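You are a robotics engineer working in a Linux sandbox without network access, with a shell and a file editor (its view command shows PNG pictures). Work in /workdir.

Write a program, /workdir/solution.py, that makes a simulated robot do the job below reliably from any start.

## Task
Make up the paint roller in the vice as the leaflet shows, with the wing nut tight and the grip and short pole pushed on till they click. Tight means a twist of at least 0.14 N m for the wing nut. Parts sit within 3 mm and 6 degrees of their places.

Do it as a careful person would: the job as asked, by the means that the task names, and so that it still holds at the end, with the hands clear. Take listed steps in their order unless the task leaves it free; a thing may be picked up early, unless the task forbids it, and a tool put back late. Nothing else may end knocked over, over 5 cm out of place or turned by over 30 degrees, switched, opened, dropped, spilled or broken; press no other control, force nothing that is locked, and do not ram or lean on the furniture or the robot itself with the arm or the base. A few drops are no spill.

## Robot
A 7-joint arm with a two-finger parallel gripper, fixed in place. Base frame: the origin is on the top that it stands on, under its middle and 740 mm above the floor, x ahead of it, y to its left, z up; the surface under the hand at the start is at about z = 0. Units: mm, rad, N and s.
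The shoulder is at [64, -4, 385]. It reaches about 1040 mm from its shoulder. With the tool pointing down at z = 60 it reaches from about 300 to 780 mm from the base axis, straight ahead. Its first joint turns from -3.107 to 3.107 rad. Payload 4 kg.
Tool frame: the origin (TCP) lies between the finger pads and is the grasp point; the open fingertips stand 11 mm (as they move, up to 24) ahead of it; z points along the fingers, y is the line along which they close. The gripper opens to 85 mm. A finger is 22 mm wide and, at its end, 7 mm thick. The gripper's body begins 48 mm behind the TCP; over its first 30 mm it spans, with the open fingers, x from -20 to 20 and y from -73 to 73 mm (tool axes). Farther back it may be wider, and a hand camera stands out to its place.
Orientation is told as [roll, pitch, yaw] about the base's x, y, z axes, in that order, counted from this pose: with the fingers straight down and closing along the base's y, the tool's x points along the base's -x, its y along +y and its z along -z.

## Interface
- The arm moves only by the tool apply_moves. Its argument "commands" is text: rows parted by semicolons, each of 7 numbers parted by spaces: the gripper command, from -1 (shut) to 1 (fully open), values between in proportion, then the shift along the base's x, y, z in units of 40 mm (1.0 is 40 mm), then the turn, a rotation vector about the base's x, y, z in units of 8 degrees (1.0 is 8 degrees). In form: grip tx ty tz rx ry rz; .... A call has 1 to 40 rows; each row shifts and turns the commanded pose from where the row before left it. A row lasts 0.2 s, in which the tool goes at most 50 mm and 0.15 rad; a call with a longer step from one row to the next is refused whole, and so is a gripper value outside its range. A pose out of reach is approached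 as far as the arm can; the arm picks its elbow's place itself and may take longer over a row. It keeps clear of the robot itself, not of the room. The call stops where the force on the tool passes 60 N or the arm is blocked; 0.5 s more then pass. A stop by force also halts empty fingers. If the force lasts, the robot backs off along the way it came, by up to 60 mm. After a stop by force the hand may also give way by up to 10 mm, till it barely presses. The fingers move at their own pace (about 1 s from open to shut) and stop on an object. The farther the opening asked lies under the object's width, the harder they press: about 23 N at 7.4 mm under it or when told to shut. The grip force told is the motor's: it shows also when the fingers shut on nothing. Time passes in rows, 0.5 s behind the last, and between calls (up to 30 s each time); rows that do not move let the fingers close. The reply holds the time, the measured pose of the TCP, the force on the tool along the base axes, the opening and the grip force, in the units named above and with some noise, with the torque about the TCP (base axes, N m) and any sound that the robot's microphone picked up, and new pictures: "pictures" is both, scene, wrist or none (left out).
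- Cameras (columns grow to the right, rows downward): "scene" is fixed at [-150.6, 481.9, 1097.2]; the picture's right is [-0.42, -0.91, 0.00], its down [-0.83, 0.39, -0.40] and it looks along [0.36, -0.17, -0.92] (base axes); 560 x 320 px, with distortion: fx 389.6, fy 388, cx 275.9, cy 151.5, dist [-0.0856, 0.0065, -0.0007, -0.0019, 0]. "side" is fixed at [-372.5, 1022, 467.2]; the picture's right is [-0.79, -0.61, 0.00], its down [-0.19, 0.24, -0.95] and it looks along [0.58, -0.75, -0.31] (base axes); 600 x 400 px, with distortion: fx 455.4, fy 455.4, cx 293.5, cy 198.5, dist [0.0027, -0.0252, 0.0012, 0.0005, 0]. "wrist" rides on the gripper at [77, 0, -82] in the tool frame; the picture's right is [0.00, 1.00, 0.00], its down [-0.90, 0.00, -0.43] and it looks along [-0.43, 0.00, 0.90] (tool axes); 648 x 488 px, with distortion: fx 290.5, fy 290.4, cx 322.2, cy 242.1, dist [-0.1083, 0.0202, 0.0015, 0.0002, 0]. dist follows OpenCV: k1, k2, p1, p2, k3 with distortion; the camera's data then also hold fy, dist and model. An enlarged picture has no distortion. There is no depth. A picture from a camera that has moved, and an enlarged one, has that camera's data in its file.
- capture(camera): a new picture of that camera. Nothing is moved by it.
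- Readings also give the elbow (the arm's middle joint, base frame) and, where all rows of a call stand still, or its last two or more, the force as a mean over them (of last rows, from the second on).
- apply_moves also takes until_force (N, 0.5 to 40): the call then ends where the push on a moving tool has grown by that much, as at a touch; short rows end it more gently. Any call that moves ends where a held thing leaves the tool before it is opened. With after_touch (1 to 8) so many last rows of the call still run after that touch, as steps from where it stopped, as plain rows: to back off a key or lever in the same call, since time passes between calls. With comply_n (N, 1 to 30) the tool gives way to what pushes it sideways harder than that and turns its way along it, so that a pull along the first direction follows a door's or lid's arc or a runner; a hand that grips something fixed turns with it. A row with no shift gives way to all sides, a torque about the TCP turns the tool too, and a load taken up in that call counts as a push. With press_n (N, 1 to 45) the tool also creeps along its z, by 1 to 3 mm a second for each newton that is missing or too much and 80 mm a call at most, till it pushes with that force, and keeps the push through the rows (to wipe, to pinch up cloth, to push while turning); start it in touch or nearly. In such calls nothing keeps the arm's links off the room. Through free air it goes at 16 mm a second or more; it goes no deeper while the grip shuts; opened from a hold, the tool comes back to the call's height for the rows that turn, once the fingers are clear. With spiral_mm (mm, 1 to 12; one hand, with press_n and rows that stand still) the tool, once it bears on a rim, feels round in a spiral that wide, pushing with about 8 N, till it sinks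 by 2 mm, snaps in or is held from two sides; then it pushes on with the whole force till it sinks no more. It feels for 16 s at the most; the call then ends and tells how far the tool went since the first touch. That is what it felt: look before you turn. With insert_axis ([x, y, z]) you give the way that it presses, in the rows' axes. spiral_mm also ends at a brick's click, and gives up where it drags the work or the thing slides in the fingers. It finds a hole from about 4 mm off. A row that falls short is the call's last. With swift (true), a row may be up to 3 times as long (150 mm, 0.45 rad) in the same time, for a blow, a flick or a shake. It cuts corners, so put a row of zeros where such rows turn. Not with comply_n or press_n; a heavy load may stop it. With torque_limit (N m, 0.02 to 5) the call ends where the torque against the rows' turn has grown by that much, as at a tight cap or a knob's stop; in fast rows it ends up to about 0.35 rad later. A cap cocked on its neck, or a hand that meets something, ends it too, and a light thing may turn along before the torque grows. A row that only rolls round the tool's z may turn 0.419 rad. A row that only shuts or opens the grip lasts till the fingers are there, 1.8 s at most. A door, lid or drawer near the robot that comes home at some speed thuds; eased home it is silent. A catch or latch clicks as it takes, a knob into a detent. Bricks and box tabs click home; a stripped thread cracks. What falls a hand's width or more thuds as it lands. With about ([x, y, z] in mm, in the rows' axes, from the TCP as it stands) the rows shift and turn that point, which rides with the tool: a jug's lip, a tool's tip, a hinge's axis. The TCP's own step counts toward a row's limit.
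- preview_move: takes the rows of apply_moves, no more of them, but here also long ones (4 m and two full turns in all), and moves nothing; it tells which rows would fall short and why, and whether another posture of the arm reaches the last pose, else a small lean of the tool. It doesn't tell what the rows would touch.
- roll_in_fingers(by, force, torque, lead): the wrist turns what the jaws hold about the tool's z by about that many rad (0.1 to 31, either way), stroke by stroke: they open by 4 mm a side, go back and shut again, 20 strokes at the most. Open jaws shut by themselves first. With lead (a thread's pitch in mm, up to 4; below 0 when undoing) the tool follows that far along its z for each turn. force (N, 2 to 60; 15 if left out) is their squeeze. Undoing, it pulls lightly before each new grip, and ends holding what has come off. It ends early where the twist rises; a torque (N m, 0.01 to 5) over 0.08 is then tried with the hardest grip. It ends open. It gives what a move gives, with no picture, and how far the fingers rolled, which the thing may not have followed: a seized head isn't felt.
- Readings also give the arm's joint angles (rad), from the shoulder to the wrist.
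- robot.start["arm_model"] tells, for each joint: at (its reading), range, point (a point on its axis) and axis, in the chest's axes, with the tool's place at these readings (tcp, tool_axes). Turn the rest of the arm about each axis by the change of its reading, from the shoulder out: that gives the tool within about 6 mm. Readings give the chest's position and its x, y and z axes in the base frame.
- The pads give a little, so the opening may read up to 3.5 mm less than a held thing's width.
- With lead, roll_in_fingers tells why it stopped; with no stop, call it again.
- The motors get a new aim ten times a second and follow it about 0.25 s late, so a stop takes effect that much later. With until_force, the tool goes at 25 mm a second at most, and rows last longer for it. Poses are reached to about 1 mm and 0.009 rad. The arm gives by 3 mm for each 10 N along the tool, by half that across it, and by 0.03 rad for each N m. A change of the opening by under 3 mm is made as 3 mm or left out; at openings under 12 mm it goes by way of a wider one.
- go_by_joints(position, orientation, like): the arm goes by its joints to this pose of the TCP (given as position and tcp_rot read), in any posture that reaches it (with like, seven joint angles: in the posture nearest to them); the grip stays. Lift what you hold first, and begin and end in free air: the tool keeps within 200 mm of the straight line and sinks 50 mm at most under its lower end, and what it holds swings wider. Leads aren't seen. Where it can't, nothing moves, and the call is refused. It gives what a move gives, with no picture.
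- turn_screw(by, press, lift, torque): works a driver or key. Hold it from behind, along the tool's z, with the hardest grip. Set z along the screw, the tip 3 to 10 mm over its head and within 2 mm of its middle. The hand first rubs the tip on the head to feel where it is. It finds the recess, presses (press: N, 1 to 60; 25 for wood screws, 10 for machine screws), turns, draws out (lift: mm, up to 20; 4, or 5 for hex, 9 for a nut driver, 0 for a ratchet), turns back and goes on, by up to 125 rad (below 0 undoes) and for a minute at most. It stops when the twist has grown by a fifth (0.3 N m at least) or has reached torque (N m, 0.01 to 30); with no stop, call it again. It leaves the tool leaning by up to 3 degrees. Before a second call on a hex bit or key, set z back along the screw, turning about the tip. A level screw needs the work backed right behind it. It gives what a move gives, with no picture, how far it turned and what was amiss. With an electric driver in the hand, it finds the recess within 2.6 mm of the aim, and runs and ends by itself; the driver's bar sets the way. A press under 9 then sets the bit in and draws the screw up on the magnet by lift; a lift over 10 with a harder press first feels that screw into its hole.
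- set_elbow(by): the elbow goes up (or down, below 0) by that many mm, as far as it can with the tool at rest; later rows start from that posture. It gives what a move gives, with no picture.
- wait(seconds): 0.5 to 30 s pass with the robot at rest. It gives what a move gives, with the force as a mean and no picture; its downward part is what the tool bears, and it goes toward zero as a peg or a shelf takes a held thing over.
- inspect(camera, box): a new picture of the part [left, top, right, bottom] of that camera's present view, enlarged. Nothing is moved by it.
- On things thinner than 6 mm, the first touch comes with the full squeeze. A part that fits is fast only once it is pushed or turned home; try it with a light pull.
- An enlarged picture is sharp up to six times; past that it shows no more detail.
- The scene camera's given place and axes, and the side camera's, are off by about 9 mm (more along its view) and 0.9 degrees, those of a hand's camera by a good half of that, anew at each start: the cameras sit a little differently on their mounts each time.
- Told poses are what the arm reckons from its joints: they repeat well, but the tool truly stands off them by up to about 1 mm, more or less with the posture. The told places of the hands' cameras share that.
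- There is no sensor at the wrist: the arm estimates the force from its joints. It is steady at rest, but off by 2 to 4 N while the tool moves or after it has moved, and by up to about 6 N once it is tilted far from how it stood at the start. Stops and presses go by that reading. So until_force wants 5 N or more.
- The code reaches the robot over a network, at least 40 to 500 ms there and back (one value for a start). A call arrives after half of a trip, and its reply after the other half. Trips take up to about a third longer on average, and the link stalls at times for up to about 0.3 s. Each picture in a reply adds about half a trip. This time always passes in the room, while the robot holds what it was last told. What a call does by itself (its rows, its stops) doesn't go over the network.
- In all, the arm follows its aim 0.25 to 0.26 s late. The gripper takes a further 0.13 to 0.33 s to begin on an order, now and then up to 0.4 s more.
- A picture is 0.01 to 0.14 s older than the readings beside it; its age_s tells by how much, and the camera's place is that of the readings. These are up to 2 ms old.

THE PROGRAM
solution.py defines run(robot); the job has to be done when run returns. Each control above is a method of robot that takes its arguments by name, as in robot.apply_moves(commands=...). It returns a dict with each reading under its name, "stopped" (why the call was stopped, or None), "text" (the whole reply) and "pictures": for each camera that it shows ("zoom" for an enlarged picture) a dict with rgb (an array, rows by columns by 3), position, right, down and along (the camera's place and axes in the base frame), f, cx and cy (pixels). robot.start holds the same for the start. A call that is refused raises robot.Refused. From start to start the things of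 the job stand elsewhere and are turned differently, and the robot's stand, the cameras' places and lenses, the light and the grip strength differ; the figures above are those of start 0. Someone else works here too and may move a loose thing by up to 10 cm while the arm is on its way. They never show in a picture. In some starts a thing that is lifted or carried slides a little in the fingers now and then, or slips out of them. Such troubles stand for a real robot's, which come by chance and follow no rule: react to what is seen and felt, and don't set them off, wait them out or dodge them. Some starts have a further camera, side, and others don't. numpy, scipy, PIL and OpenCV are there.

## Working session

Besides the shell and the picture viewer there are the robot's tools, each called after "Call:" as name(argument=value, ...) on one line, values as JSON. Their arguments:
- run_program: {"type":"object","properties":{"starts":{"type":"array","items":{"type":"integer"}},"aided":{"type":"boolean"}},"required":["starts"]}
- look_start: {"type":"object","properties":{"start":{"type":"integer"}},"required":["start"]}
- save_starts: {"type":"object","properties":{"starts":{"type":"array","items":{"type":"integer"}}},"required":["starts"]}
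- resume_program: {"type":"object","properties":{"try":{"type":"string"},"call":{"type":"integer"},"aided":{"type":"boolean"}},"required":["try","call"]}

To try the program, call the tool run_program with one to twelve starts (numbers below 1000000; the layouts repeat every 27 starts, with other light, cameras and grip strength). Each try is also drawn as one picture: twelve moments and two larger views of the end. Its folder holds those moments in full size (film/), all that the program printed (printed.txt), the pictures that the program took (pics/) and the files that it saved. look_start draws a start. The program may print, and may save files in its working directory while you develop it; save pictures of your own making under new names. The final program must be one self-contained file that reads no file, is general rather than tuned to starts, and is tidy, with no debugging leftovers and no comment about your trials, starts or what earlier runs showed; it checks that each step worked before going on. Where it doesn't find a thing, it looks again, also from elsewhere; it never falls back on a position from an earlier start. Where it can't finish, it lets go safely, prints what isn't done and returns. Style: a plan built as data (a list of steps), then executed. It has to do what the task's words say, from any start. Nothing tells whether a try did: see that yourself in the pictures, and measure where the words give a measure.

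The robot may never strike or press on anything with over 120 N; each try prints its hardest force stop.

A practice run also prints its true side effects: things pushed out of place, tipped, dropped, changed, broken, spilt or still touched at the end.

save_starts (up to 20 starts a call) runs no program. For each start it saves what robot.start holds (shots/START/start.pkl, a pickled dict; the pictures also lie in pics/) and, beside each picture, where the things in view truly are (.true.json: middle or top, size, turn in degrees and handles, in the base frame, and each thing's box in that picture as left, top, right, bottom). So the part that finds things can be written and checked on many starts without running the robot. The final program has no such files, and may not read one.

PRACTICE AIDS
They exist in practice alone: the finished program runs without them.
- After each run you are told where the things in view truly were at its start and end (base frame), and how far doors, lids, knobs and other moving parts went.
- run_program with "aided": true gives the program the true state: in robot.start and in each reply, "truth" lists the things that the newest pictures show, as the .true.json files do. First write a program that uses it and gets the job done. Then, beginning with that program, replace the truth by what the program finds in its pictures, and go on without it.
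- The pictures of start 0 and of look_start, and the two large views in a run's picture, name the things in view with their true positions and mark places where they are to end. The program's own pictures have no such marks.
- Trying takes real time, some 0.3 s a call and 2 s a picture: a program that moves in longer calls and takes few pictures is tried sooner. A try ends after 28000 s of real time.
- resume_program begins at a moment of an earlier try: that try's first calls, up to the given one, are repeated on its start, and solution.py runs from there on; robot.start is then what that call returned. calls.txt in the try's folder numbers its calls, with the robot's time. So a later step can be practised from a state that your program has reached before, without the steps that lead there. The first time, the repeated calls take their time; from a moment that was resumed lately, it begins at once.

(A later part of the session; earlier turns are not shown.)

```bash
cd /workdir; cat src/i_scene.py src/j_grasp.py
```

```text
# ---------------------------------------------------------------- finding things

LIKELY, SURE = 0.36, 0.5       # shares of a part's edges that pictures must show


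def unknown(height):
    """What may stand anywhere on the top, as long as it has not been seen."""
    return Body((box((-1500, 1500), (-1500, 1500), (0, height)),), frame=np.eye(4))


def blue_spots(views):
    """Places within reach where the views show the blue of the vice, the bluest first."""
    votes, spots = np.zeros((100, 100), np.float32), []
    for view in views:
        red, green = view.tones[..., 1], view.tones[..., 2]
        pixels = np.argwhere((red < -0.1) & (red < 0.7 * green) & (green < 0))[:, ::-1]
        if len(pixels):
            points = view.on_level(pixels, 15)
            points = points[(length(points) < 850) & (STAND.distance(points, 60) > 60)]
            areas = (length(points - view.eye) / view.lens[0, 0]) ** 2
            votes += np.histogram2d(*points.T[:2], 100, [(-1000, 1000)] * 2, weights=areas)[0]
    for _ in range(3):
        cell = np.unravel_index(cv2.GaussianBlur(votes, (0, 0), 2).argmax(), votes.shape)
        near = np.argwhere(votes > 0)
        near = near[length(near - cell) < 4.5]
        if votes[tuple(near.T)].sum() > 800:
            spots.append(vec(*(np.average(near, 0, votes[tuple(near.T)]) * 20 - 990), 15))
        votes[tuple(near.T)] = 0
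    return spots


def best_of(fits):
    return max(fits, key=lambda fitted: fitted[1])


def tilted(body, tilt):
    """A body tilted about its top, and standing as low as before."""
    points = skin(body)[:, :3]
    top = vec(*body.middle[:2], points[:, 2].max())
    move = frame_at(top, turn(tilt)) @ frame_at(-top)
    return body.at(shifted(move @ body.frame, (points[:, 2].min() - out_of(move, points)[:, 2].min()) * UP))


class Scene:
    """Knows where things are; `things` (name: body) is what the arm keeps clear of."""

    def __init__(self, robot):
        self.things = {"unknown": unknown(270)}
        self.arm = Arm(robot, self.things)
        self.eyes = Eyes(self.arm)
        self.bench, self.usual, self.mounted = None, None, []

    def named(self, *names):
        return [self.things[name] for name in names if name in self.things]

    def others(self, *skip):
        """The bodies that may hide something."""
        return self.arm.bodies((*skip, "unknown", "clutter", "room"))

    def set_bench(self, bench):
        self.bench = bench
        self.things.update(vice=VICE.at(bench), wire=WIRE.at(bench), room=ROOM.at(bench))

    def find_vice(self):
        places = blue_spots([View(picture) for picture in self.arm.robot.start["pictures"].values()])
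        places += [450 * heading(bearing(self.arm.measured[:3, 3]) + angle) for angle in (0, 0.6, -0.6)]
        clamped = Body(VICE.solids + WIRE.solids, 6.0)
        for place in places:
            self.eyes.face(place, 450, 0.1, bearing(-place))
            for spot in blue_spots([self.eyes.picture()]):
                view = self.eyes.zoom(spot[None], 170)
                body, score = best_of(fit(clamped.at(frame_at(spot * (1, 1, 0), turn(angle * UP)) @ frame_at((0, 40, 0))),
                                          [view], (15, 15, 8, 0, 0, 0.2), (14, 10, 7, 5, 3, 2, 1.5)) for angle in around(24))
                note("vice", spot, body.frame[:3, 3], score)
                if score > 0.2:
                    return self.set_bench(shifted(body.frame, -body.frame[2, 3] * UP))
        raise Failed("the vice is not to be seen")

    def look_over(self, count, spread=(50, 200), turned=0.0):
        """Pictures of the whole top from above, from all sides."""
        views, yaw = [], bearing(self.bench[:, 0])
        for number, angle in enumerate(around(count) + turned):
            target = out_of(self.bench, vec(20, 10, 0) + heading(angle) * (*spread, 0))
            self.eyes.face(target, 480 + 50 * (number % 2), 0.25, yaw + 2 * angle, yaw + angle)
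            views.append(self.eyes.picture())
        return views

    def survey(self):
        """Learn how the camera sits, and where the vice, the leaflet and the loose parts are."""
        views = self.look_over(10)
        self.eyes.calibrate(views, out_of(self.bench, (0, 50, 0)))
        clamped = Body(VICE.solids + WIRE.solids, 6.0)
        body, score = best_of(fit(clamped.at(self.bench @ frame_at(shift)), views, (10, 10, 2, 0, 0, 0.05), (12, 8, 5, 3, 2, 1))
                              for shift in ring(10, 6))
        note("bench", body.frame[:3, 3], score, self.eyes.mount)
        if score < 0.2:
            raise Failed("the vice does not show where it was seen first")
        self.set_bench(body.frame)
        face, score = best_of(fit(LEAFLET_FACE.at(self.bench @ frame_at((145, along, 0))), views, (15, 15, 0, 0, 0, 0.04),
                                  (20, 14, 10, 6, 4, 2), tint=(0.2, 1.5, 1.5)) for along in range(-260, -70, 20))
        note("leaflet", into(self.bench, face.frame[:3, 3]), score)
        self.things["leaflet"] = LEAFLET.at(face.frame)
        self.take_stock(views)

    def take_stock(self, views):
        """Find the loose parts, and what else stands about."""
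        loose = [part for part in PARTS if part not in self.mounted]
        for part in loose:
            self.things.pop(part.name, None)
        self.things["unknown"] = unknown(160)
        try:
            top = Map(views, self.bench, [STAND, COLUMN, *self.named("vice", "room", "leaflet")], self.usual)
            for part in loose:
                self.find(part, top)
            self.things["clutter"] = top.clutter(self.known())
        finally:
            del self.things["unknown"]
        if not self.usual and all(part.name in self.things for part in loose):
            self.usual = top, self.known()
        names = [hub.name for hub in (LOWER_HUB, UPPER_HUB) if hub in loose]
        hubs = sorted((self.things.pop(name) for name in names if name in self.things), key=lambda hub: -hub.frame[2, 2])
        self.things.update(zip(names[-1:] if hubs and hubs[0].frame[2, 2] < 0 and len(hubs) == 1 else names, hubs))

    def known(self, *skip):
        return [body for name, body in self.things.items() if name not in (*skip, "unknown", "clutter", "room")]

    def find(self, part, top):
        """Look closely at the likeliest places for a part, till one shows it."""
        guesses, places, best = top.guesses(part, self.known(part.name + " cradles")), [], (None, 0.0)
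        while guesses and len(places) < 10:
            match, guess = guesses[0]
            near = [length((other.middle - guess.middle)[:2]) < (100 if part.mark else 22) for _, other in guesses]
            rivals = [other for (alike, other), close in zip(guesses, near) if close and alike > 0.6 * match][:32]
            guesses = [other for other, close in zip(guesses, near) if not close]
            if match > 0.25:
                score = best_of(fit(rival, top.views, (5, 5, 0, 0, 0, 0.1), (8, 5, 3), top.fixtures) for rival in rivals[:3])[1]
                places.append((match + score - length(guess.middle - self.bench[:3, 3]) / 2500, rivals))
        for rank, (_, rivals) in enumerate(sorted(places, key=lambda place: -place[0])[:6]):
            best = best_of([best, self.examine(part, rivals, thorough=rank == 0)])
            if best[1] > SURE:
                break
        if best[1] > LIKELY:
            self.things[part.name] = best[0]
            if part.cradles and best[0].middle[2] > 24 and abs(best[0].frame[2, 2]) < 0.05:
                self.things.setdefault(part.name + " cradles", cradles_at(part.cradles).at(best[0].frame))

    def rated(self, views, fits):
        """The best of these fits, and how well the views show it, each by itself."""
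        body = best_of(fits)[0]
        return body, np.mean([fit(body, [view], (1, 1, 0, 0, 0, 0.02), (1.5, 1), self.others())[1] for view in views])

    def examine(self, part, rivals, thorough):
        """The rival that fits best in enlarged pictures from two sides, and how well."""
        points, views = np.concatenate([skin(rival)[::4, :3] for rival in rivals[:6]]), []
        middle, axis = points.mean(0), rivals[0].frame[:3, 2]
        side = bearing(np.cross(axis, UP)) if part.cradles else bearing(-middle) + np.pi / 2
        for aside in (0, np.pi):
            try:
                self.eyes.face(middle, 330, 0.3, side + aside, wanted=points[::1 + len(points) // 30])
            except Failed:
                continue
            views.append(self.eyes.zoom(points, 14))
            fits = [fit(rival, views, (6, 6, 0, 0, 0, 0.15), (10, 7, 4, 2.5, 1.5, 1), self.others()) for rival in rivals]
            if best_of(fits)[1] < 0.08 and not thorough:
                break
        if not views:
            return None, 0.0
        body = best_of(fits)[0]
        slides = (0, -7, 7, -14, 14) if part.cradles else (0,)
        body, score = self.rated(views, (fit(body.at(frame @ frame_at(slide * UP)), views, (4, 4, 0, 0, 0, 0.1),
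                                             (6, 4, 2.5, 1.5, 1), self.others())
                                         for slide in slides for frame in part.rolls(body.frame)))
        if len(views) == 2 and score < SURE:
            body, score = best_of([(body, score), self.any_lie(part, body, views)])
        note("examine", part.name, body.middle, body.frame[:3, 2], score, sorted(round(f[1], 2) for f in fits)[::-1][:6])
        show(views, body)
        return body, score

    def any_lie(self, part, rough, views):
        """The best fit near a rough one, of a part that may lie any way, also propped up on something."""
        others, fits = self.others(), [(rough, 0.0)]
        alike = spun(frame_at(), bearing(rough.frame[:, 2]) + np.pi / 2)
        for rest in part.rests:
            lies = [part.body.at(alike @ frame) for rolled in part.rolls(rest)
                    for frame in part.lies(rolled, 2 if part.cradles else 12)]
            for lie, aside in itertools.product(lies, ring(6, 6) + ring(13, 10)[1:] if len(lies) < 3 else [0 * X]):
                start = lie.at(shifted(lie.frame, (rough.middle - lie.middle) * (1, 1, 0) + aside))
                fits.append(fit(start, views, (6, 6, 0, 0, 0, 0.15), (8, 5, 3, 2, 1.2), others))
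        fits.sort(key=lambda fitted: -fitted[1])
        resting = self.rated(views, fits)
        if resting[1] > SURE:
            return resting
        size = np.ptp(skin(rough)[:, :2], axis=0).max()
        starts = [rough] + [body for body, _ in fits[:2]]
        starts += [part.body.at(shifted(rest, rough.middle * (1, 1, 0))) for rest in part.rests if abs(rest[2, 2]) > 0.9]
        propped = self.rated(views, (fit(tilted(start, tilt), views, (5, 5, 5, 0.2, 0.2, 0.2), (8, 6, 4, 3, 2, 1.2, 1), others)
                                     for start in starts for tilt in ring(min(0.3, 25 / size), 6)))
        return propped if propped[1] > max(SURE, resting[1] + 0.1) else resting

    def measure_wire(self):
        """Fix the axle and the shank in close pictures from several sides."""
        views, yaw = [], bearing(self.bench[:, 0])
        tip = out_of(self.bench, [(0, 0, AXLE_TIP - back) for back in (0, 15, 30)])
        shank = out_of(self.bench, [(0, -along, SHANK_HEIGHT) for along in (100, 125, SHANK_TIP)])
        for points, tilt, side in ((tip, 0.7, 1.0), (tip, 0.7, 3.1), (tip, 0.7, 5.2), (shank, 0.6, np.pi), (shank, 0.5, 0)):
            self.eyes.face(points.mean(0), 170, tilt, yaw + side, wanted=points, skip=["wire"])
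            views.append(self.eyes.zoom(points, 10))
        rods, score = fit(Body((AXLE, SHANK), 1.5, self.bench), views, (2, 2, 1.5, 0.002, 0.002, 0.01), (3, 2, 1, 0.7, 0.5),
                          self.others("wire"))
        note("wire", rods.frame[:3, 3], out_of(rods.frame, (0, 0, AXLE_TIP)), out_of(rods.frame, (0, -SHANK_TIP, 148)), score)
        show(views, rods)
        if score < 0.12:
            raise Failed("the roller's wire does not show where it should be")
        self.set_bench(rods.frame)

    def confirm(self, part):
        """Look from where the hand is whether a part still lies as it was seen; gives the small move from there to here."""
        body = self.things.pop(part.name)
        view = self.eyes.zoom(skin(body)[:, :3], 10)
        found, score = best_of(fit(body.at(frame), [view], (3, 3, 0.3, 0, 0, 0.05), (6, 4, 2.5, 1.5, 1), self.others())
                               for frame in part.rolls(body.frame))
        note("confirm", part.name, found.middle, found.middle - body.middle, found.frame[2, 0], score)
        show([view], found)
        if score < LIKELY or length(found.middle - body.middle) > 8:
            raise Failed(f"the {part.name} is no longer where it was seen")
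        self.things[part.name] = found
        if length(found.middle - body.middle) > 4 or abs(found.frame[2, 0] - body.frame[2, 0]) > 0.1:
            raise Failed(f"the {part.name} lies a little differently now")
        return found.frame @ inverse(body.frame)

    def off_seat(self, part, frame):
        """How far a part at this frame is from its seat: along its rod, and aside."""
        offset = into(self.bench, frame[:3, 3]) - part.seat[:3, 3]
        return offset @ part.out, length(np.cross(offset, part.out))

    def way_off_rod(self, part, frame=None):
        """The shift that takes a part off its rod; None if it is not on it."""
        if frame is None and part.name not in self.things:
            return None
        along, aside = self.off_seat(part, self.things[part.name].frame if frame is None else frame)
        if aside > 18 or not -10 < along < part.run:
            return None
        return self.bench[:3, :3] @ part.out * (part.run + 15 - along)

    def look_at_rod(self, part, attempt):
        """Look for a part on its rod, from another side at each attempt; gives how far it is from its seat."""
        seat, out = self.bench @ part.seat, self.bench[:3, :3] @ part.out
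        offs = (-6, 0, 6, 12) if part.winged else np.arange(0, min(part.run, 45) if attempt else 22, 7)
        points, others = skin(part.body.at(seat))[:, :3], self.others(part.name)
        if part.clicks:
            tilt, side = 0.2 + 0.3 * (attempt % 2), bearing(self.bench[:, 0]) + np.pi * (1 + attempt // 2)
        else:
            tilt, side = 0.9, bearing(-seat[:3, 3]) + 1.0 - 2.0 * attempt
        self.things.setdefault(part.name, part.body.at(seat))
        self.eyes.face(points.mean(0), 160 + 0.6 * np.ptp(points, axis=0).max(), tilt, side,
                       wanted=points[::1 + len(points) // 30], skip=[part.name])
        view = self.eyes.zoom(np.r_[points, points + out * offs[-1] * (attempt > 0)], 16)
        about = shifted(seat, part.body.at(seat).middle - seat[:3, 3])
        starts = [spun(shifted(seat, off * out), angle) for off in offs for angle in around(24)[:12 if part.winged else 1]]
        starts += [shifted(seat, 20 * out + aside) for aside in ring(13, 8) if part is SLEEVE and attempt]
        body, score = best_of(fit(part.body.at(start), [view], (1, 1, 3, 0.01, 0.01, 0.15), (5, 3, 2, 1.2, 1), others, about)
                              for start in starts)
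        note("seat", part.name, into(seat, body.frame[:3, 3]), body.frame[:3, 2], score)
        show([view], body)
        if score < SURE:
            del self.things[part.name]
            return np.inf
        self.things[part.name] = body
        return self.off_seat(part, body.frame)[0]


# ---------------------------------------------------------------- planning how to hold and to mount a part

CLEAR = 1.2
WIDER, BARELY_WIDER = 12.0, 5.0       # how much the fingers open beyond the width of a part
LEAD_IN = 20.0


@dataclass(frozen=True, eq=False)
class Grasp:
    """The tool's frame in the part's frame, and the part's width between the pads."""
    tool: np.ndarray
    width: float
    cost: float


def grasps(hold, axes, bodies):
    """Places for the pads on a hold, with the tool at these axes and clear of the bodies; best first."""
    tip, balls = fingertip(hold.width), hand_balls(hold.width + 3)
    across, depth = np.array(list(itertools.product((0, 2, -2, 4, -4, 6, -6, 8, -8), (2, 3, 4, 5, 6, 8, 10, 13, 16)))).T
    middles = np.stack([across, 0 * depth, tip - depth], 1)
    line = middles[:, None] + np.linspace(-0.5, 0.5, 25)[:, None] * (hold.end - hold.start) * axes[2]
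    inside = np.minimum(11 - np.abs(line[..., 0]), 18.5 - np.abs(line[..., 2] - tip + 18.5))
    covered = np.clip(inside / 2.5, 0, 1).mean(1) * (hold.end - hold.start)
    costs = hold.cost + 8 / np.maximum(covered, 0.1) + 0.03 * np.abs(across) + 0.02 * np.abs(depth - 13)
    tools = frame_at((hold.start + hold.end) / 2 * UP - middles @ axes.T, axes)
    good = (covered > 2.5) & (gaps(out_of(tools, balls[:, :3]), balls[:, 3], bodies) > 0.85)
    return [Grasp(tools[k], hold.width, costs[k]) for k in np.argsort(costs) if good[k]]


def tilt_cost(tools):
    """Tools that point down and close level are liked best."""
    return 2 * (1 + tools[..., 2, 2]) + 4 * tools[..., 2, 1] ** 2


def setting_down(part, grasp):
    """The rests in which a part held so can be put down, the handiest first: (its rank, the tool's frame)."""
    ends = [np.eye(4)] + ([] if part.reverse is None else [part.reverse])
    for rank, rest in enumerate(part.rests[:1] if part.cradles else part.rests):
        tools = np.concatenate([spun(rest @ end, around(2)) @ grasp.tool for end in ends])
        tool = tools[tilt_cost(tools).argmin()]
        short = max(CLEAR - lowest(tool[None], hand_balls(grasp.width))[0], 0)
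        if tool[2, 2] < -0.45 and short < (12 if part.winged else CLEAR):
            yield rank, shifted(tool, short * UP)


def tight_cost(room):
    return 0.08 * np.maximum(5 - room, 0) ** 2


class Planner:
    """Finds routes for the hand; `tried` holds the tool's frames at which taking a part has just failed."""

    def __init__(self, scene):
        self.scene, self.arm, self.tried = scene, scene.arm, []

    def room_along(self, starts, ends, balls, skip=()):
        """The gaps round balls on the tool, step by step, along straight ways of about one length."""
        count = 2 + int(length(ends[0, :3, 3] - starts[0, :3, 3]) / 8)
        frames = np.linspace(starts, ends, count, axis=1).reshape(-1, 4, 4)
        return self.arm.hand_gap(frames, balls, skip).reshape(-1, count)

    def holdings(self, part):
        """The grasps that the top leaves free: (least cost, grasp, the tool's frames for it).

        A part that lies on a wing is taken with the fingers level, and low down."""
        lying_at, seat = self.scene.things[part.name].frame, inverse(self.scene.bench @ part.seat)
        near = [part.body.at(np.eye(4))] + [body.at(seat @ body.frame)
                                            for body in self.scene.named(*(other.name for other in self.scene.mounted))]
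        frames = [lying_at] + ([] if part.reverse is None else [lying_at @ part.reverse])
        if part.on_wing(lying_at):
            axis = lying_at[:3, 2]
            frames = [frame_at(lying_at[:3, 3] + 2 * (axis - UP), axes_from(axis, np.cross(UP, axis)))]
        frames = np.concatenate([spun(frame, around(2 if part.winged else 36)) for frame in frames])
        for hold, lean in itertools.product(part.holds, around(36)):
            axes, balls = turn(np.pi / 2 * UP) @ turn(lean * Y) @ TOOL_DOWN, hand_balls(hold.width)
            rises = frames[:, 2, :3] @ axes
            left = frames[(rises[:, 2] < -0.45) & (np.abs(rises[:, 1]) < 0.55)]
            for grasp in (grasps(hold, axes, near) or grasps(hold, axes, near[:1])) if len(left) else []:
                tools = left @ grasp.tool
                free = lowest(tools, balls) > CLEAR
                if free.any():
                    grasp = replace(grasp, tool=inverse(lying_at) @ tools[free][0]) if part.winged else grasp
                    yield grasp.cost + tilt_cost(tools[free]).min(), grasp, tools[free]
                left = left[~free]

    def reaching(self, part, grasp, tools, costs=0.0, wider=WIDER):
        """The best route to take a part at one of these frames of the tool: above, near, there, raised, away.

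        Between above and near it may step aside, round what hangs over the part."""
        hand, load = hand_balls(grasp.width + wider), skin(part.body.at(inverse(grasp.tool)))
        rises = (out_of(tools, load[:, :3])[..., 2].max(1) - lowest(tools, hand) + 4)[:, None]
        sides, off_rod = tools[:, :3, 1], self.scene.way_off_rod(part)
        nears, raised = shifted(tools, rises * unit(UP - sides * sides[:, 2:])), shifted(tools, rises * UP)
        room, costs = self.room_along(nears, tools, hand).min(1), costs + grasp.cost + tilt_cost(tools)
        for tried in self.tried:
            change = inverse(tried) @ tools
            costs += 1.5 * ((length(change[:, :3, 3]) < 12) & (np.abs(change[:, 1, 1]) * change[:, 2, 2] > 0.95))
        options, left = [], np.flatnonzero(room > 0)
        for aside in ring(30, 8):
            if not len(left):
                break
            aboves = shifted(nears[left], 35 * UP + aside)
            upper = self.room_along(aboves, nears[left], hand).min(1)
            if aside.any():
                upper = np.minimum(upper, self.room_along(aboves, raised[left], load, [part.name]).min(1) - 2)
            leaving = [raised[left], aboves] if off_rod is None else [shifted(tools[left], off_rod)] * 2
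            ways = np.stack([aboves, nears[left], tools[left], *leaving], 1)
            dearer = tight_cost(np.minimum(room[left], upper)) + 0.3 * aside.any()
            options += zip((costs[left] + dearer)[upper > 0], ways[upper > 0])
            left = left[upper < np.minimum(room[left], 4)]
        return self.arm.choose(options)

    def mounting(self, part, grasp):
        """The best route that brings a held part onto its rod: before the rod, home or as near as can be, away."""
        out, lead = self.scene.bench[:3, :3] @ part.out, part.run + LEAD_IN
        homes = spun(self.scene.bench @ part.seat, around(24)) @ grasp.tool
        starts, hand, needed = shifted(homes, lead * out), hand_balls(grasp.width + WIDER), 4.0 if part.slide else 0.0
        room = np.minimum.accumulate(self.room_along(starts, homes, hand), 1)
        reached = (room > needed).sum(1) - 1
        short = lead * (1 - reached / (room.shape[1] - 1))
        ends = shifted(homes, short[:, None] * out)
        ways = np.stack([starts, ends, shifted(ends, -80 * ends[:, :3, 2])], 1)
        least = np.minimum(room[np.arange(len(room)), reached], self.room_along(ends, ways[:, 2], hand).min(1))
        costs = tilt_cost(homes) + tight_cost(least) + 0.05 * short
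        good = (least > needed) & (short <= part.slide)
        return self.arm.choose(zip(costs[good], ways[good]))

    def fetching(self, part, wider):
        """The best grasp for taking a part and mounting it, and the route to take it by; None if there is none.

        With a grasp that does not do for mounting, the part is to be put down and taken anew."""
        best, least = None, np.inf
        for floor, grasp, tools in sorted(self.holdings(part), key=lambda holding: holding[0]):
            seated = 0.7 + tilt_cost(spun(self.scene.bench @ part.seat, around(24)) @ grasp.tool).min()
            taking = floor + seated + 0.7 < least and self.reaching(part, grasp, tools, wider=wider)
            if taking and taking.cost + seated < least:
                mounting = self.mounting(part, grasp)
                cost = taking.cost + (mounting.cost if mounting else 12 + 5 * next(setting_down(part, grasp), (3,))[0])
                if cost < least:
                    best, least = (grasp, taking), cost
        return best

    def ways_clear(self, part):
        """Level shifts of a part that nothing is in the way of, and after which the fingers fit better: (cost, shift)."""
        body, others = self.scene.things[part.name], self.arm.bodies([part.name])
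        points, strokes = skin(body)[:, :3], np.arange(0, 130, 10)[:, None]
        holdings = sorted(self.holdings(part), key=lambda holding: holding[0])[:12:2]
        for angle in bearing(body.frame[:, 2]) + around(4 if np.ptp(points[:, :2], axis=0).max() > 85 else 16):
            shifts, fits = strokes * heading(angle), []
            room = gaps(points + shifts[:, None], 0 * points[:, 0], others)
            shifts = shifts[np.minimum.accumulate(room) > min(room[0] - 3, 2)]
            for _, grasp, tools in holdings:
                there = shifted(tools[::1 + len(tools) // 16, None], shifts)
                hand = hand_balls(grasp.width + WIDER)
                fits.extend(gaps(out_of(there.reshape(-1, 4, 4), hand[:, :3]), hand[:, 3], others).reshape(there.shape[:2]))
            costs = length(shifts) / 30 - (np.clip(fits, -15, 15).max(0) + np.clip(fits, -15, 15).mean(0)) / 4
            better = np.flatnonzero(costs[:costs.argmin() + 1] < costs[0] - 0.2)[::-3]
            yield from zip(costs[better], shifts[better])

    def pushing(self, part):
        """The best route to move a part into the open with the shut fingers: above, at it, beyond, away.

        They push it from behind, or roll it from on top."""
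        body, hand, best = self.scene.things[part.name], hand_balls(0), None
        heights = skin(body)[:, 2]
        for cost, shift in sorted(self.ways_clear(part), key=lambda clear: clear[0]):
            if best and best.cost < cost + 4:
                break
            way, angle, options = unit(shift), bearing(shift), []
            rolls = not part.winged and length(np.cross(body.frame[:3, 2], np.cross(way, UP))) < 0.35
            for aside, lean, yaw in itertools.product((0, 5, -5), ring(0.35, 4) + ring(0.8, 8)[1:], angle + around(4)):
                axes = turn(turn(angle * UP) @ lean) @ turn(yaw * UP) @ TOOL_DOWN
                level = frame_at(body.middle * (1, 1, 0) + aside * np.cross(UP, way) - fingertip(0) * axes[:, 2], axes)
                level = shifted(level, (heights.min() + 3.5 - lowest(level[None], hand)[0]) * UP)
                nearings = [(shifted(level, np.arange(-240, 0, 3)[:, None] * way), 5, shift + 4 * way, abs(axes[:, 0] @ way))]
                if rolls and abs(axes[:, 0] @ way) > 0.99:
                    nearings.append((shifted(level, np.arange(70, 0, -1)[:, None] * UP - 8 * way), 0.5, 34 * way, 1.5))
                for nearing, gap, stroke, dearer in nearings:
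                    at = nearing[np.argmax(gaps(out_of(nearing, hand[:, :3]), hand[:, 3], [body]) < gap)]
                    route = shifted(at, np.array([-70 * axes[:, 2], 0 * X, stroke, stroke - 70 * axes[:, 2]]))
                    least = self.room_along(route[:-1], route[1:], hand, [part.name]).min()
                    if least > 1:
                        options.append((cost + dearer + tight_cost(least) + tilt_cost(level) + 0.2 * abs(aside), route))
            found = self.arm.choose(options)
            best = found if found and (not best or found.cost < best.cost) else best
        return best

    def putting_down(self, part, grasp, was):
        """A route to put a held part down: back in its cradles, or on a free spot, turned another way each time."""
        if part.name + " cradles" in self.scene.things and was[2, 3] > 24 and self.scene.way_off_rod(part, was) is None:
            return self.reaching(part, grasp, was[None] @ grasp.tool)
        spots = out_of(self.scene.bench, [(x, y, 0) for x in range(-260, 120, 30) for y in range(-300, 260, 30)]) * (1, 1, 0)
        room = np.min([body.distance(spots + 12 * UP, 200) for body in self.arm.bodies()] + [np.full(len(spots), 200)], 0)
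        costs = np.abs(length(spots) - 520) / 150 - room / 25
        best = np.argsort(costs)[:4]
        places = frame_at(spots[best, None], turn(np.outer(around(12), UP))).reshape(-1, 4, 4)
        for _, tool in setting_down(part, grasp):
            route = self.reaching(part, grasp, places @ tool, np.repeat(costs[best], 12) + 2 * self.arm.chance.random(48))
            if route:
                return route
        return self.reaching(part, grasp, was[None] @ grasp.tool)
```

```bash
cd /workdir; cat src/k_work.py src/z_plan.py
```

```text
# ---------------------------------------------------------------- the work

TOUCH = 6.0
SEARCH = [0 * X] + [radius * heading(eighth * np.pi / 4) for radius in (1.4, 2.8) for eighth in (2, 6, 0, 4, 1, 5, 3, 7)]
SLIPS = ([shift for slide in (5, 10, 16, 23) for shift in ring(slide, 8)[1:]]
         + [pitch * UP for pitch in (0, 0.12, -0.12, 0.25, -0.25, 0.4, -0.4)])
NUT_HOME = 232.0
NUT_BOSS = Grasp(frame_at(28 * UP, TOOL_DOWN), 14.0, 0.0)


class Job:
    """The steps of the job. Each raises Failed where it did not work, and can be begun again after recover()."""

    def __init__(self, robot):
        self.scene = Scene(robot)
        self.arm, self.eyes, self.things = self.scene.arm, self.scene.eyes, self.scene.things
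        self.planner, self.attempt = Planner(self.scene), 0
        self.part = self.grasp = self.was = self.aside = None
        self.way_out, self.clicked = [], set()

    def hold(self, part, grasp):
        self.part, self.grasp = part, grasp
        self.arm.load = part.body.at(inverse(grasp.tool))

    def expect_hold(self):
        if abs(self.arm.width - self.grasp.width) > 4:
            raise Failed(f"the {self.part.name} is not in the fingers as it was")

    def let_go(self, frame):
        """Leave the held part, which is at this frame, and draw back."""
        self.arm.relax()
        self.arm.set_opening(max(self.arm.width, self.grasp.width) + WIDER)
        self.things[self.part.name] = self.part.body.at(frame)
        self.grasp = self.arm.load = None
        self.draw_back()

    def draw_back(self):
        """Follow the way out, whose last frame is the nearest, into free air."""
        while self.way_out:
            self.arm.move(self.way_out.pop(), 6.0)

    def lower(self, *frames):
        """Come down gently through these frames; a touch short of one is a failure."""
        arm = self.arm
        for frame in frames:
            self.way_out.append(arm.aim)
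            rest = 6 * unit((frame - arm.aim)[:3, 3]) * (frame is frames[-1])
            for _ in range(3):
                if arm.feel(shifted(frame, -rest), TOUCH, 3.0) and rest.any():
                    arm.steer(shifted(frame, -rest))
                    arm.feel(shifted(arm.aim, rest), TOUCH, 1.5)
                if length(arm.measured[:3, 3] - frame[:3, 3]) < 2.5:
                    break
            else:
                raise Failed("something is in the hand's way")

    def take(self, part):
        """Pick a part up."""
        for wider, trim in ((WIDER, 0), (WIDER, 8), (BARELY_WIDER, 16)):
            self.things["clutter"] = replace(self.things["clutter"], trim=trim)
            found = self.planner.fetching(part, wider)
            if found:
                break
        else:
            self.push_clear(part)
            raise Failed(f"the {part.name} lay too close to something else")
        arm, (grasp, route) = self.arm, found
        note("take", part.name, inverse(grasp.tool)[:3, 2:].T, (route.way[0] - route.way[2])[:3, 3], route.cost)
        arm.set_opening(grasp.width + wider)
        arm.travel(route)
        arm.rows([], 2)
        above, near, there, raised, away = self.scene.confirm(part) @ route.way
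        self.was, lying_at = there @ inverse(grasp.tool), self.things[part.name].frame
        self.planner.tried.append(there)
        arm.move(above)
        del self.things[part.name]
        self.lower(near, there)
        if part.on_wing(lying_at):
            self.touch_top(there)
            grasp = replace(grasp, tool=inverse(self.was) @ arm.measured, width=grasp.width - 1)
        arm.set_opening(0)
        note("shut", self.arm.width, into(there, self.arm.measured[:3, 3]), self.arm.force)
        if abs(arm.width - grasp.width) > 4:
            arm.set_opening(max(arm.width, grasp.width) + wider)
            self.draw_back()
            raise Failed(f"the fingers did not shut on the {part.name}")
        self.hold(part, grasp)
        self.way_out = [away, raised]
        self.draw_back()
        self.expect_hold()
        self.planner.tried.clear()

    def push_clear(self, part):
        """Push or roll a part along the top, gently, to where the fingers fit round it."""
        arm, route = self.arm, self.planner.pushing(part)
        if route:
            note("push", part.name, route.way[:, :3, 3], route.way[1, :3, 2])
            arm.set_opening(0)
            arm.travel(route)
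        middle = self.things.pop(part.name).middle
        if not route:
            raise Failed(f"the hand cannot get at the {part.name}")
        above, at, beyond, _ = route.way
        self.lower(at)
        if lowest(at[None], hand_balls(0))[0] > middle[2]:
            arm.feel(shifted(at, -4 * UP), TOUCH, 1.0)
        for _ in range(3):
            if arm.feel(shifted(arm.aim, (beyond - arm.aim)[:3, 3] * (1, 1, 0)), 1.5 * TOUCH, 3.0):
                break
        self.way_out = [shifted(arm.measured, (above - at)[:3, 3] + 3 * unit((at - beyond)[:3, 3]))]
        self.draw_back()
        arm.set_opening(85)

    def touch_top(self, frame):
        """Go on down from this frame till the fingertips just touch the top."""
        for _ in range(2):
            self.arm.feel(shifted(frame, -6 * UP), TOUCH, 1.0)
            note("touch", (self.arm.measured - frame)[:3, 3], self.arm.force)
        self.arm.move(shifted(self.arm.measured, 0.5 * UP))

    def in_fingers(self, view, tool):
        """The held part as a view shows it, how well, and its move from where it was thought, about the pads."""
        load, others, roll = self.arm.load, self.scene.others(), 0.08 if self.part.winged else 0.01
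        pads = tool @ frame_at((0, 0, fingertip(self.grasp.width) - 8))
        thought = inverse(pads) @ tool @ load.frame

        def fitted(slip, give):
            start = load.at(pads @ frame_at((slip[0], 0, slip[1]), turn(slip[2] * Y)) @ thought)
            body, score = fit(start, [view], (give, 0.5, give, roll, 0.07, roll), (5, 3, 2, 1.2, 0.8), others, pads)
            return body, score, inverse(pads) @ body.frame @ inverse(thought)

        firm = fitted(0 * X, 0.5)
        stayed = length(firm[2][:3, 3]) < 1.8
        if stayed and firm[1] > 0.6:
            return firm
        slipped = best_of(fitted(slip, 2) for slip in SLIPS)
        return firm if stayed and firm[1] > slipped[1] - 0.04 else slipped

    def look_in_hand(self):
        """See how the part lies in the fingers, and how far aside its rod is; tells whether the part lay as thought."""
        self.arm.rows([], 2)
        self.expect_hold()
        part, bench = self.part, self.scene.bench
        mouth = out_of(bench, part.seat[:3, 3] + part.out * part.run)
        view = self.eyes.zoom(np.r_[out_of(self.arm.measured, skin(self.arm.load)[:, :3]), [mouth]], 12)
        tool = self.eyes.tool_at(view)
        body, score, change = self.in_fingers(view, tool)
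        wire = Body((SHANK if part.clicks else AXLE,), 1.0, bench)
        seen, clear = fit(wire, [view], (2, 0, 0, 0, 0, 0), (3, 2, 1), [body, *self.scene.others("wire")], view.frame)
        self.aside = (seen.frame - wire.frame)[:3, 3] * (clear > 0.2)
        note("in hand", self.part.name, change[:3, 3], np.degrees(turn_between(np.eye(3), change[:3, :3])), self.aside, round(clear, 2), score)
        show([view], body, seen)
        if score < LIKELY:
            raise Failed(f"the {part.name} does not show in the fingers as it should")
        self.hold(part, replace(self.grasp, tool=inverse(body.frame) @ tool))
        return length(change[:3, 3]) + 30 * length(turn_between(np.eye(3), change[:3, :3])) < 4

    def bring(self, part):
        """Carry the held part before its rod; gives the way on from there, as the part's frames."""
        for _ in range(3):
            route = self.planner.mounting(part, self.grasp)
            if not route:
                raise Failed(f"the {part.name} cannot be mounted as it is held")
            way = route.way @ self.arm.load.frame
            note("bring", route.cost, way[1][:3, 3])
            self.arm.travel(route)
            if self.look_in_hand():
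                return way
        raise Failed(f"the {part.name} keeps moving in the fingers")

    def press_on(self, home, out):
        """Lead the held part along its rod, giving way to chamfers, till it gets no farther; gives how far from home."""
        arm, ahead = self.arm, [np.inf, np.inf, np.inf]
        while True:
            ahead.append((arm.measured @ arm.load.frame - home)[:3, 3] @ out)
            note("   press", ahead[-1], arm.force, into(home, (arm.measured @ arm.load.frame)[:3, 3]))
            if ahead[-1] < 1 or ahead[-1] > ahead[-3] - 0.4:
                return ahead[-1]
            arm.feel(shifted(arm.aim, -(ahead[-1] + 1.5) * out), TOUCH, 1.5)
            self.expect_hold()

    def thread(self, part, home):
        """Lead the held part along its rod to this frame; where it catches, feel round for the way on."""
        arm, out = self.arm, self.scene.bench[:3, :3] @ part.out
        ahead = part.run + 6 - (home - self.scene.bench @ part.seat)[:3, 3] @ out
        for offset in SEARCH:
            arm.steer(shifted(home, ahead * out + self.aside + home[:3, :3] @ offset) @ self.grasp.tool)
            ahead = self.press_on(home, out)
            note("thread", offset, ahead)
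            if ahead < 3.5:
                return
            ahead += 6
            arm.move(shifted(arm.aim, 6 * out), 2.0)
            self.look_in_hand()
        raise Failed(f"the {part.name} does not go onto its rod")

    def click(self, part):
        """Push the held part on till it clicks."""
        arm, out = self.arm, self.scene.bench[:3, :3] @ part.out
        for _ in range(16):
            if "snap" in arm.heard or "click" in arm.heard:
                return self.clicked.add(part)
            arm.move(shifted(arm.aim, -1.5 * out))
            note("push", arm.force, arm.measured[:3, 3])
        raise Failed(f"the {part.name} does not click")

    def sits(self, part):
        """Look whether a part is in its place."""
        off = self.scene.look_at_rod(part, self.attempt)
        if abs(off) < 3 and (part in self.clicked or not part.clicks):
            self.scene.mounted.append(part)
            if not part.winged:
                self.things[part.name] = part.body.at(self.scene.bench @ part.seat)
        return part in self.scene.mounted

    def mount(self, part):
        """Fetch a part from wherever it is now, and put it in its place."""
        scene = self.scene
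        if self.part is part and (part.name not in self.things or scene.way_off_rod(part) is not None) and self.sits(part):
            return
        if part.name not in self.things:
            scene.take_stock(scene.look_over(6, turned=0.4 * self.attempt))
        if part.name not in self.things:
            raise Failed(f"the {part.name} is not to be found")
        self.take(part)
        self.clicked.discard(part)
        start, home, away = self.bring(part) @ self.grasp.tool
        self.way_out, self.arm.heard = [start], ""
        self.thread(part, home @ self.arm.load.frame)
        if part.clicks:
            self.click(part)
        self.way_out = [away]
        self.let_go(scene.bench @ part.seat)
        if not self.sits(part):
            raise Failed(f"the {part.name} does not sit in its place")

    def tighten(self):
        """Turn the wing nut down by half turns, till it stops."""
        arm, axle = self.arm, self.scene.bench
        if self.attempt and self.scene.look_at_rod(NUT, self.attempt) == np.inf:
            raise Failed("the wing nut does not show on the axle")
        nut = into(axle, self.things[NUT.name].frame[:3, 3])[2]
        wings = bearing(self.things[NUT.name].frame[:, 0]) - bearing(axle[:, 0])
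        tools = spun(axle @ frame_at(nut * UP), wings + vec(0, np.pi)) @ NUT_BOSS.tool
        route = arm.choose((0, [shifted(tool, 60 * UP), tool, spun(tool, np.pi / 2), spun(tool, np.pi)]) for tool in tools)
        if not route:
            raise Failed("the hand cannot get at the wing nut")
        arm.set_opening(48)
        arm.travel(route)
        self.lower(route.way[1])
        start = arm.aim
        for stroke in range(20):
            start = shifted(start, -0.5 * UP * (nut - 0.5 * stroke > NUT_HOME))
            arm.set_opening(0)
            if abs(arm.width - NUT_BOSS.width) > 4:
                raise Failed("the wing nut is not between the fingers")
            tight = self.twist(start)
            arm.relax()
            arm.set_opening(48)
            if tight:
                self.way_out = [shifted(arm.aim, 60 * UP)]
                self.draw_back()
                break
            arm.rows(spun(start, np.linspace(np.pi, 0, 10)))
            arm.expect_arrival()
        else:
            raise Failed("the wing nut does not get tight")
        if abs(NUT.seat[2, 3] + self.scene.look_at_rod(NUT, self.attempt) - NUT_HOME) > 3:
            raise Failed("the wing nut is not down on the hub")

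    def twist(self, start):
        """Half a turn clockwise from this frame of the tool; tells whether the nut came tight on the way."""
        arm = self.arm
        free = arm.reply["wrist_torque"][2]
        for _ in range(6):
            done = np.arccos(np.clip(arm.aim[:3, 0] @ start[:3, 0], -1, 1))
            if arm.rows(spun(start, np.arange(np.pi, done, -0.05)[::-1]), torque_limit=0.3):
                note("stroke", arm.reply["wrist_torque"][2] - free, arm.force)
                return False
            for _ in range(8):
                arm.rows([spun(arm.aim, 0.025)])
                note("nip", arm.reply["wrist_torque"][2] - free, arm.width)
                if arm.reply["wrist_torque"][2] - free > 0.55:
                    return True
        raise Failed("the wing nut does not turn freely")

    def put_down(self):
        route = self.planner.putting_down(self.part, self.grasp, self.was)
        if not route:
            raise Failed(f"there is no place to put the {self.part.name} down")
        above, near, there, raised, _ = route.way
        self.arm.travel(route)
        self.lower(raised)
        for _ in range(2):
            self.arm.feel(shifted(there, -2 * UP), TOUCH, 1.5)
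        self.way_out.append(near)
        self.let_go(there @ self.arm.load.frame)

    def recover(self):
        """Get into free air with empty fingers."""
        if self.grasp:
            self.arm.set_opening(0)
        if self.arm.width < (9 if self.way_out else 2):
            self.grasp = self.arm.load = None
        if self.grasp is None and self.arm.opening == 0:
            self.arm.set_opening(self.arm.width + 34)
        self.draw_back()
        if self.grasp:
            self.put_down()

    def withdraw(self):
        """Take the hand well up, clear of everything."""
        self.arm.set_opening(85)
        place = self.arm.robot.start["position"] if self.scene.bench is None else self.scene.bench[:3, 3]
        self.eyes.face(vec(*place[:2], 100), 450, 0.1, bearing(-vec(*place)))


# ---------------------------------------------------------------- the plan

@dataclass(frozen=True)
class Step:
    words: str
    do: callable
    attempts: int = 12


PLAN = [
    Step("find the vice", lambda job: job.scene.find_vice(), 3),
    Step("find the parts", lambda job: job.scene.survey(), 3),
    Step("measure the roller's wire", lambda job: job.scene.measure_wire(), 2),
    Step("put the spacer on the axle", lambda job: job.mount(SPACER)),
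    Step("put the lower hub on the axle", lambda job: job.mount(LOWER_HUB)),
    Step("put the sleeve on the lower hub", lambda job: job.mount(SLEEVE)),
    Step("put the upper hub in the sleeve", lambda job: job.mount(UPPER_HUB)),
    Step("put the wing nut on the axle", lambda job: job.mount(NUT)),
    Step("tighten the wing nut", Job.tighten),
    Step("push the grip on till it clicks", lambda job: job.mount(GRIP)),
    Step("push the pole in till it clicks", lambda job: job.mount(POLE)),
]
LAST_STEP = Step("let go and take the hand clear", Job.withdraw, 3)


def carry_out(step, job):
    """Try a step till it has worked; tells whether it has."""
    for job.attempt in range(step.attempts):
        try:
            job.recover()
            step.do(job)
            return True
        except (Failed, ValueError, IndexError, cv2.error) as trouble:
            note(traceback.format_exc() if not isinstance(trouble, Failed) else "")
            print(f"Trouble, trying to {step.words}: {trouble}.")
    return False


def run(robot):
    job = Job(robot)
    left = list(itertools.dropwhile(lambda step: carry_out(step, job), PLAN))
    if not carry_out(LAST_STEP, job):
        left.append(LAST_STEP)
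    print("Not done: " + "; ".join(step.words for step in left) + "." if left else "The roller is made up.")
```

```bash
cd /workdir; cat dev/t69.py; echo ------; cat dev/t71.py; echo -----; cat dev/t68.py; echo ----; cat dev/st.py; echo ---; cat dev/shw.py; echo ---; cat dev/rep.py
```

```text
exec(open('dev/st.py').read())
def inhand(run,no):
    f=f'runs/{run}/show{no:03d}.pkl'; d=pickle.load(open(f,'rb')); n,V,fr=loadshow(f); job=state(run,10)
    job.things.pop('pole',None); job.part=POLE; job.arm.load=POLE.body.at(d['load']); job.grasp=Grasp(inverse(d['load']),24.6,0)
    return job,V[0],job.eyes.tool_at(V[0]) if 0 else V[0].frame@inverse(frame_at(job.eyes.mount[:3],turn(job.eyes.mount[3:])))@inverse(job.eyes.camera),d
if __name__=='__main__':
  ims=[]
  for run,no in (('035_start118',73),('034_start87',61)):
    job,v,tool,d=inhand(run,no); load=job.arm.load; pads=tool@frame_at((0,0,fingertip(24.6)-8)); thought=inverse(pads)@tool@load.frame
    for loose in ((.5,.5,.5,.01,.07,.01),(.5,1,.5,.01,.07,.03),(.5,1,.01,.01,.001,.03),(2,1,2,.01,.07,.03)):
        b,s=fit(load.at(tool@load.frame),[v],loose,(5,3,2,1.2,.8),job.scene.others(),pads); ch=inverse(pads)@b.frame@inverse(thought)
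        print(run,loose,ch[:3,3],np.degrees(turn_between(np.eye(3),ch[:3,:3])),round(s,2))
        if loose[2]!=.5: ims.append(overlay(v,[b],s=3)[0:1000,780:1240])
  cv2.imwrite('pics/m.png',np.hstack(ims))
------
exec(open('dev/t69.py').read().split("if __name__")[0])
def note(*a): pass
S=[]
for run in sorted(glob.glob('runs/03[045]_*')):
    run=run[5:]
    fs=[f for f in sorted(glob.glob(f'runs/{run}/show*.pkl'))[-170:] if pickle.load(open(f,'rb'))['name'][:2]==['in hand','pole']]
    if not fs or run=='034_start81' or not glob.glob(f'runs/{run}/state10.pkl'): continue
    job,v,tool,d=inhand(run,int(fs[0][-7:-4])); S.append((run,job,v,tool,job.arm.load.frame,job.grasp))
pickle.dump([(r,dict(rgb=v.rgb,frame=v.frame,lens=v.lens,dist=v.dist,hand=v.hand),tool,fr) for r,j,v,tool,fr,g in S],open('dev/poles.pkl','wb'))
# radial misfit of the model's flanks, by stretch
for run,job,v,tool,fr,g in S:
    b,s=fit(POLE.body.at(tool@fr),[v],(.5,.7,.01,.01,.001,.02),(3,2,1.2,.8),[],tool@frame_at((0,0,16)))
    b=replace(b,step=1.); p,dr=b.edges(v.eye); sh=v.shows(p,[b]); p,dr=p[sh],dr[sh]
    ac,gap,clear,_=nearest_edges(v,p,dr,1.5,(.5,1.5,1.5)); L=into(b.frame,p); out=unit(L*(1,1,0))@b.frame[:3,:3].T
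    flank=np.abs(dr@b.frame[:3,2])>.8; row=f'{run} lean {np.degrees(np.arcsin(fr[2,2])):4.0f} cam {"tip " if fr[0,2]<0 else "rear"}'
    for lo,hi in ((35,58),(65,128),(134,157),(165,281),(283,350)):
        k=flank&(L[:,2]>lo)&(L[:,2]<hi)&(clear>.3); sg=np.sign((ac*out).sum(1)); side=np.sign((out@v.frame[:3,0]))
        row+=' | %5.2f'%np.mean([np.median((gap*sg)[k&(side==q)]) for q in (1,-1)]) if min((k&(side==1)).sum(),(k&(side==-1)).sum())>4 else ' |     -'
    for z in (64,129,163,282):
        k=~flank&(np.abs(L[:,2]-z)<.3)&(clear>.5)&(np.abs(dr@v.frame[:3,0])>.8)
        row+=' | z%d %5.2f'%(z,np.median((gap/(ac@b.frame[:3,2]))[k])) if k.sum()>3 else ' |          '
    print(row)
-----
exec(open('dev/st.py').read())
for run in sorted(glob.glob(sys.argv[1])):
    D=[(f,pickle.load(open(f,'rb'))) for f in sorted(glob.glob(run+'/show*.pkl'))[-8:]]
    out=run[5:]
    for f,d in D:
        if d['name'][:2] in (['in hand',sys.argv[2]],['seat',sys.argv[2]]):
            b=KNOWN[sys.argv[2]].at(d['frame']); t=[t for t in d['truth'] if sys.argv[2] in t['name']]
            if t: out+=f" | {d['name'][0]} z {b.middle[2]:.1f} pitch {np.degrees(d['frame'][2,2]):.1f} true {t[0]['centre'][2]} {t[0]['tilt']} {t[0]['yaw']}"
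    print(out)
print(t)
----
exec(open('dev/opt.py').read())
def note(*a): print(*a)
def show(*a): pass
class Fake:
    def __init__(s,st): s.start=st
KNOWN = dict(vice=VICE, wire=WIRE, room=ROOM, leaflet=LEAFLET, **{p.name: p.body for p in PARTS}, **{p.name + ' cradles': cradles_at(p.cradles) for p in PARTS if p.cradles})
def state(run,n):
    S=pickle.load(open(f'runs/{run}/state{n}.pkl','rb')); S['start']['pictures']['wrist']['rgb']=np.zeros((488,648,3),np.uint8)
    job=Job(Fake(S['start'])); job.things.clear()
    job.things.update({k: KNOWN[k].at(f) if k in KNOWN else Body(tuple(Slab(o, 0, h) for o, h in f), frame=np.eye(4)) for k, f in S['things'].items()})
    job.scene.bench, job.scene.mounted = S['bench'], [p for n in S['mounted'] for p in PARTS if p.name == n]
    job.eyes.mount, job.eyes.places = S['mount'], S['places']
    return job
def plot(job,out='/workdir/pics/m.png',extra=()):
    im=np.full((1000,1000,3),255,np.uint8); o=job.scene.bench[:3,3]
    for k,b in [*job.things.items(),('stand',STAND),*extra]:
        if k=='room' or not b.solids: continue
        for p in replace(b,step=2.).edges(b.frame[:3,3]+5000*UP)[0]:
            cv2.circle(im,(int(500+p[0]-o[0]),int(500-p[1]+o[1])),1,(0,0,255) if k=='clutter' else (0,0,0),-1)
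    if out: cv2.imwrite(out,im)
    return im
lean=lambda g:round(np.degrees(np.arctan2(-g.tool[0,2],-g.tool[2,2])))
---
import sys,cv2,numpy as np
run=sys.argv[1]; w=int(sys.argv[2]); ims=[]
for k in sys.argv[3:]:
    i=cv2.imread(f'/workdir/runs/{run}/show{int(k):03d}.jpg') if k[0]!='p' else cv2.resize(cv2.imread(__import__('glob').glob(f'/workdir/runs/{run}/pics/{int(k[1:]):03d}_*.png')[0]),(648,488))
    for j in range(0,i.shape[1],648):
        t=cv2.resize(i[:,j:j+648],(w,w*3//4),interpolation=cv2.INTER_AREA); cv2.putText(t,k,(4,20),0,0.7,(255,255,0),2); ims.append(t)
n=min(len(ims),1950//w)
while len(ims)%n: ims.append(ims[0]*0)
cv2.imwrite('/workdir/pics/m.png',np.vstack([np.hstack(ims[i:i+n]) for i in range(0,len(ims),n)]))
---
"""rep.py RUN: a short report of each try of a run"""
import sys,glob,re
for d in sorted(glob.glob(f'/workdir/runs/{sys.argv[1]}_start*'),key=lambda d:int(d.split('start')[1])):
    L=open(d+'/log.txt').read().splitlines(); out=[]; last=lambda l:float(re.findall(r'-?[\d.]+',l)[-1])
    ex=[l for l in L if '] examine' in l]; th=[l for l in L if '] thread' in l]
    low=lambda w:min([last(l) for l in L if '] '+w in l] or [9])
    steps=[]; 
    for l in L:
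        if '==== step' in l: steps.append(0)
        if '] thread' in l: steps[-1]+=1
    print(d.split('/')[-1],L[-1][:40],'examines',len(ex),'threads',[s for s in steps if s],'min confirm',low('confirm'),'hand',low('in hand'),'seat',low('seat'),'nip',[l.split()[3] for l in L if '] nip' in l][-1:])
    for l in L:
        if re.search(r'DROPPED|Trouble|Not done|refused|Traceback|Error|thud|pop|level|crack|force on the tool passed|blocked',l): print('     ',l[:190])
```

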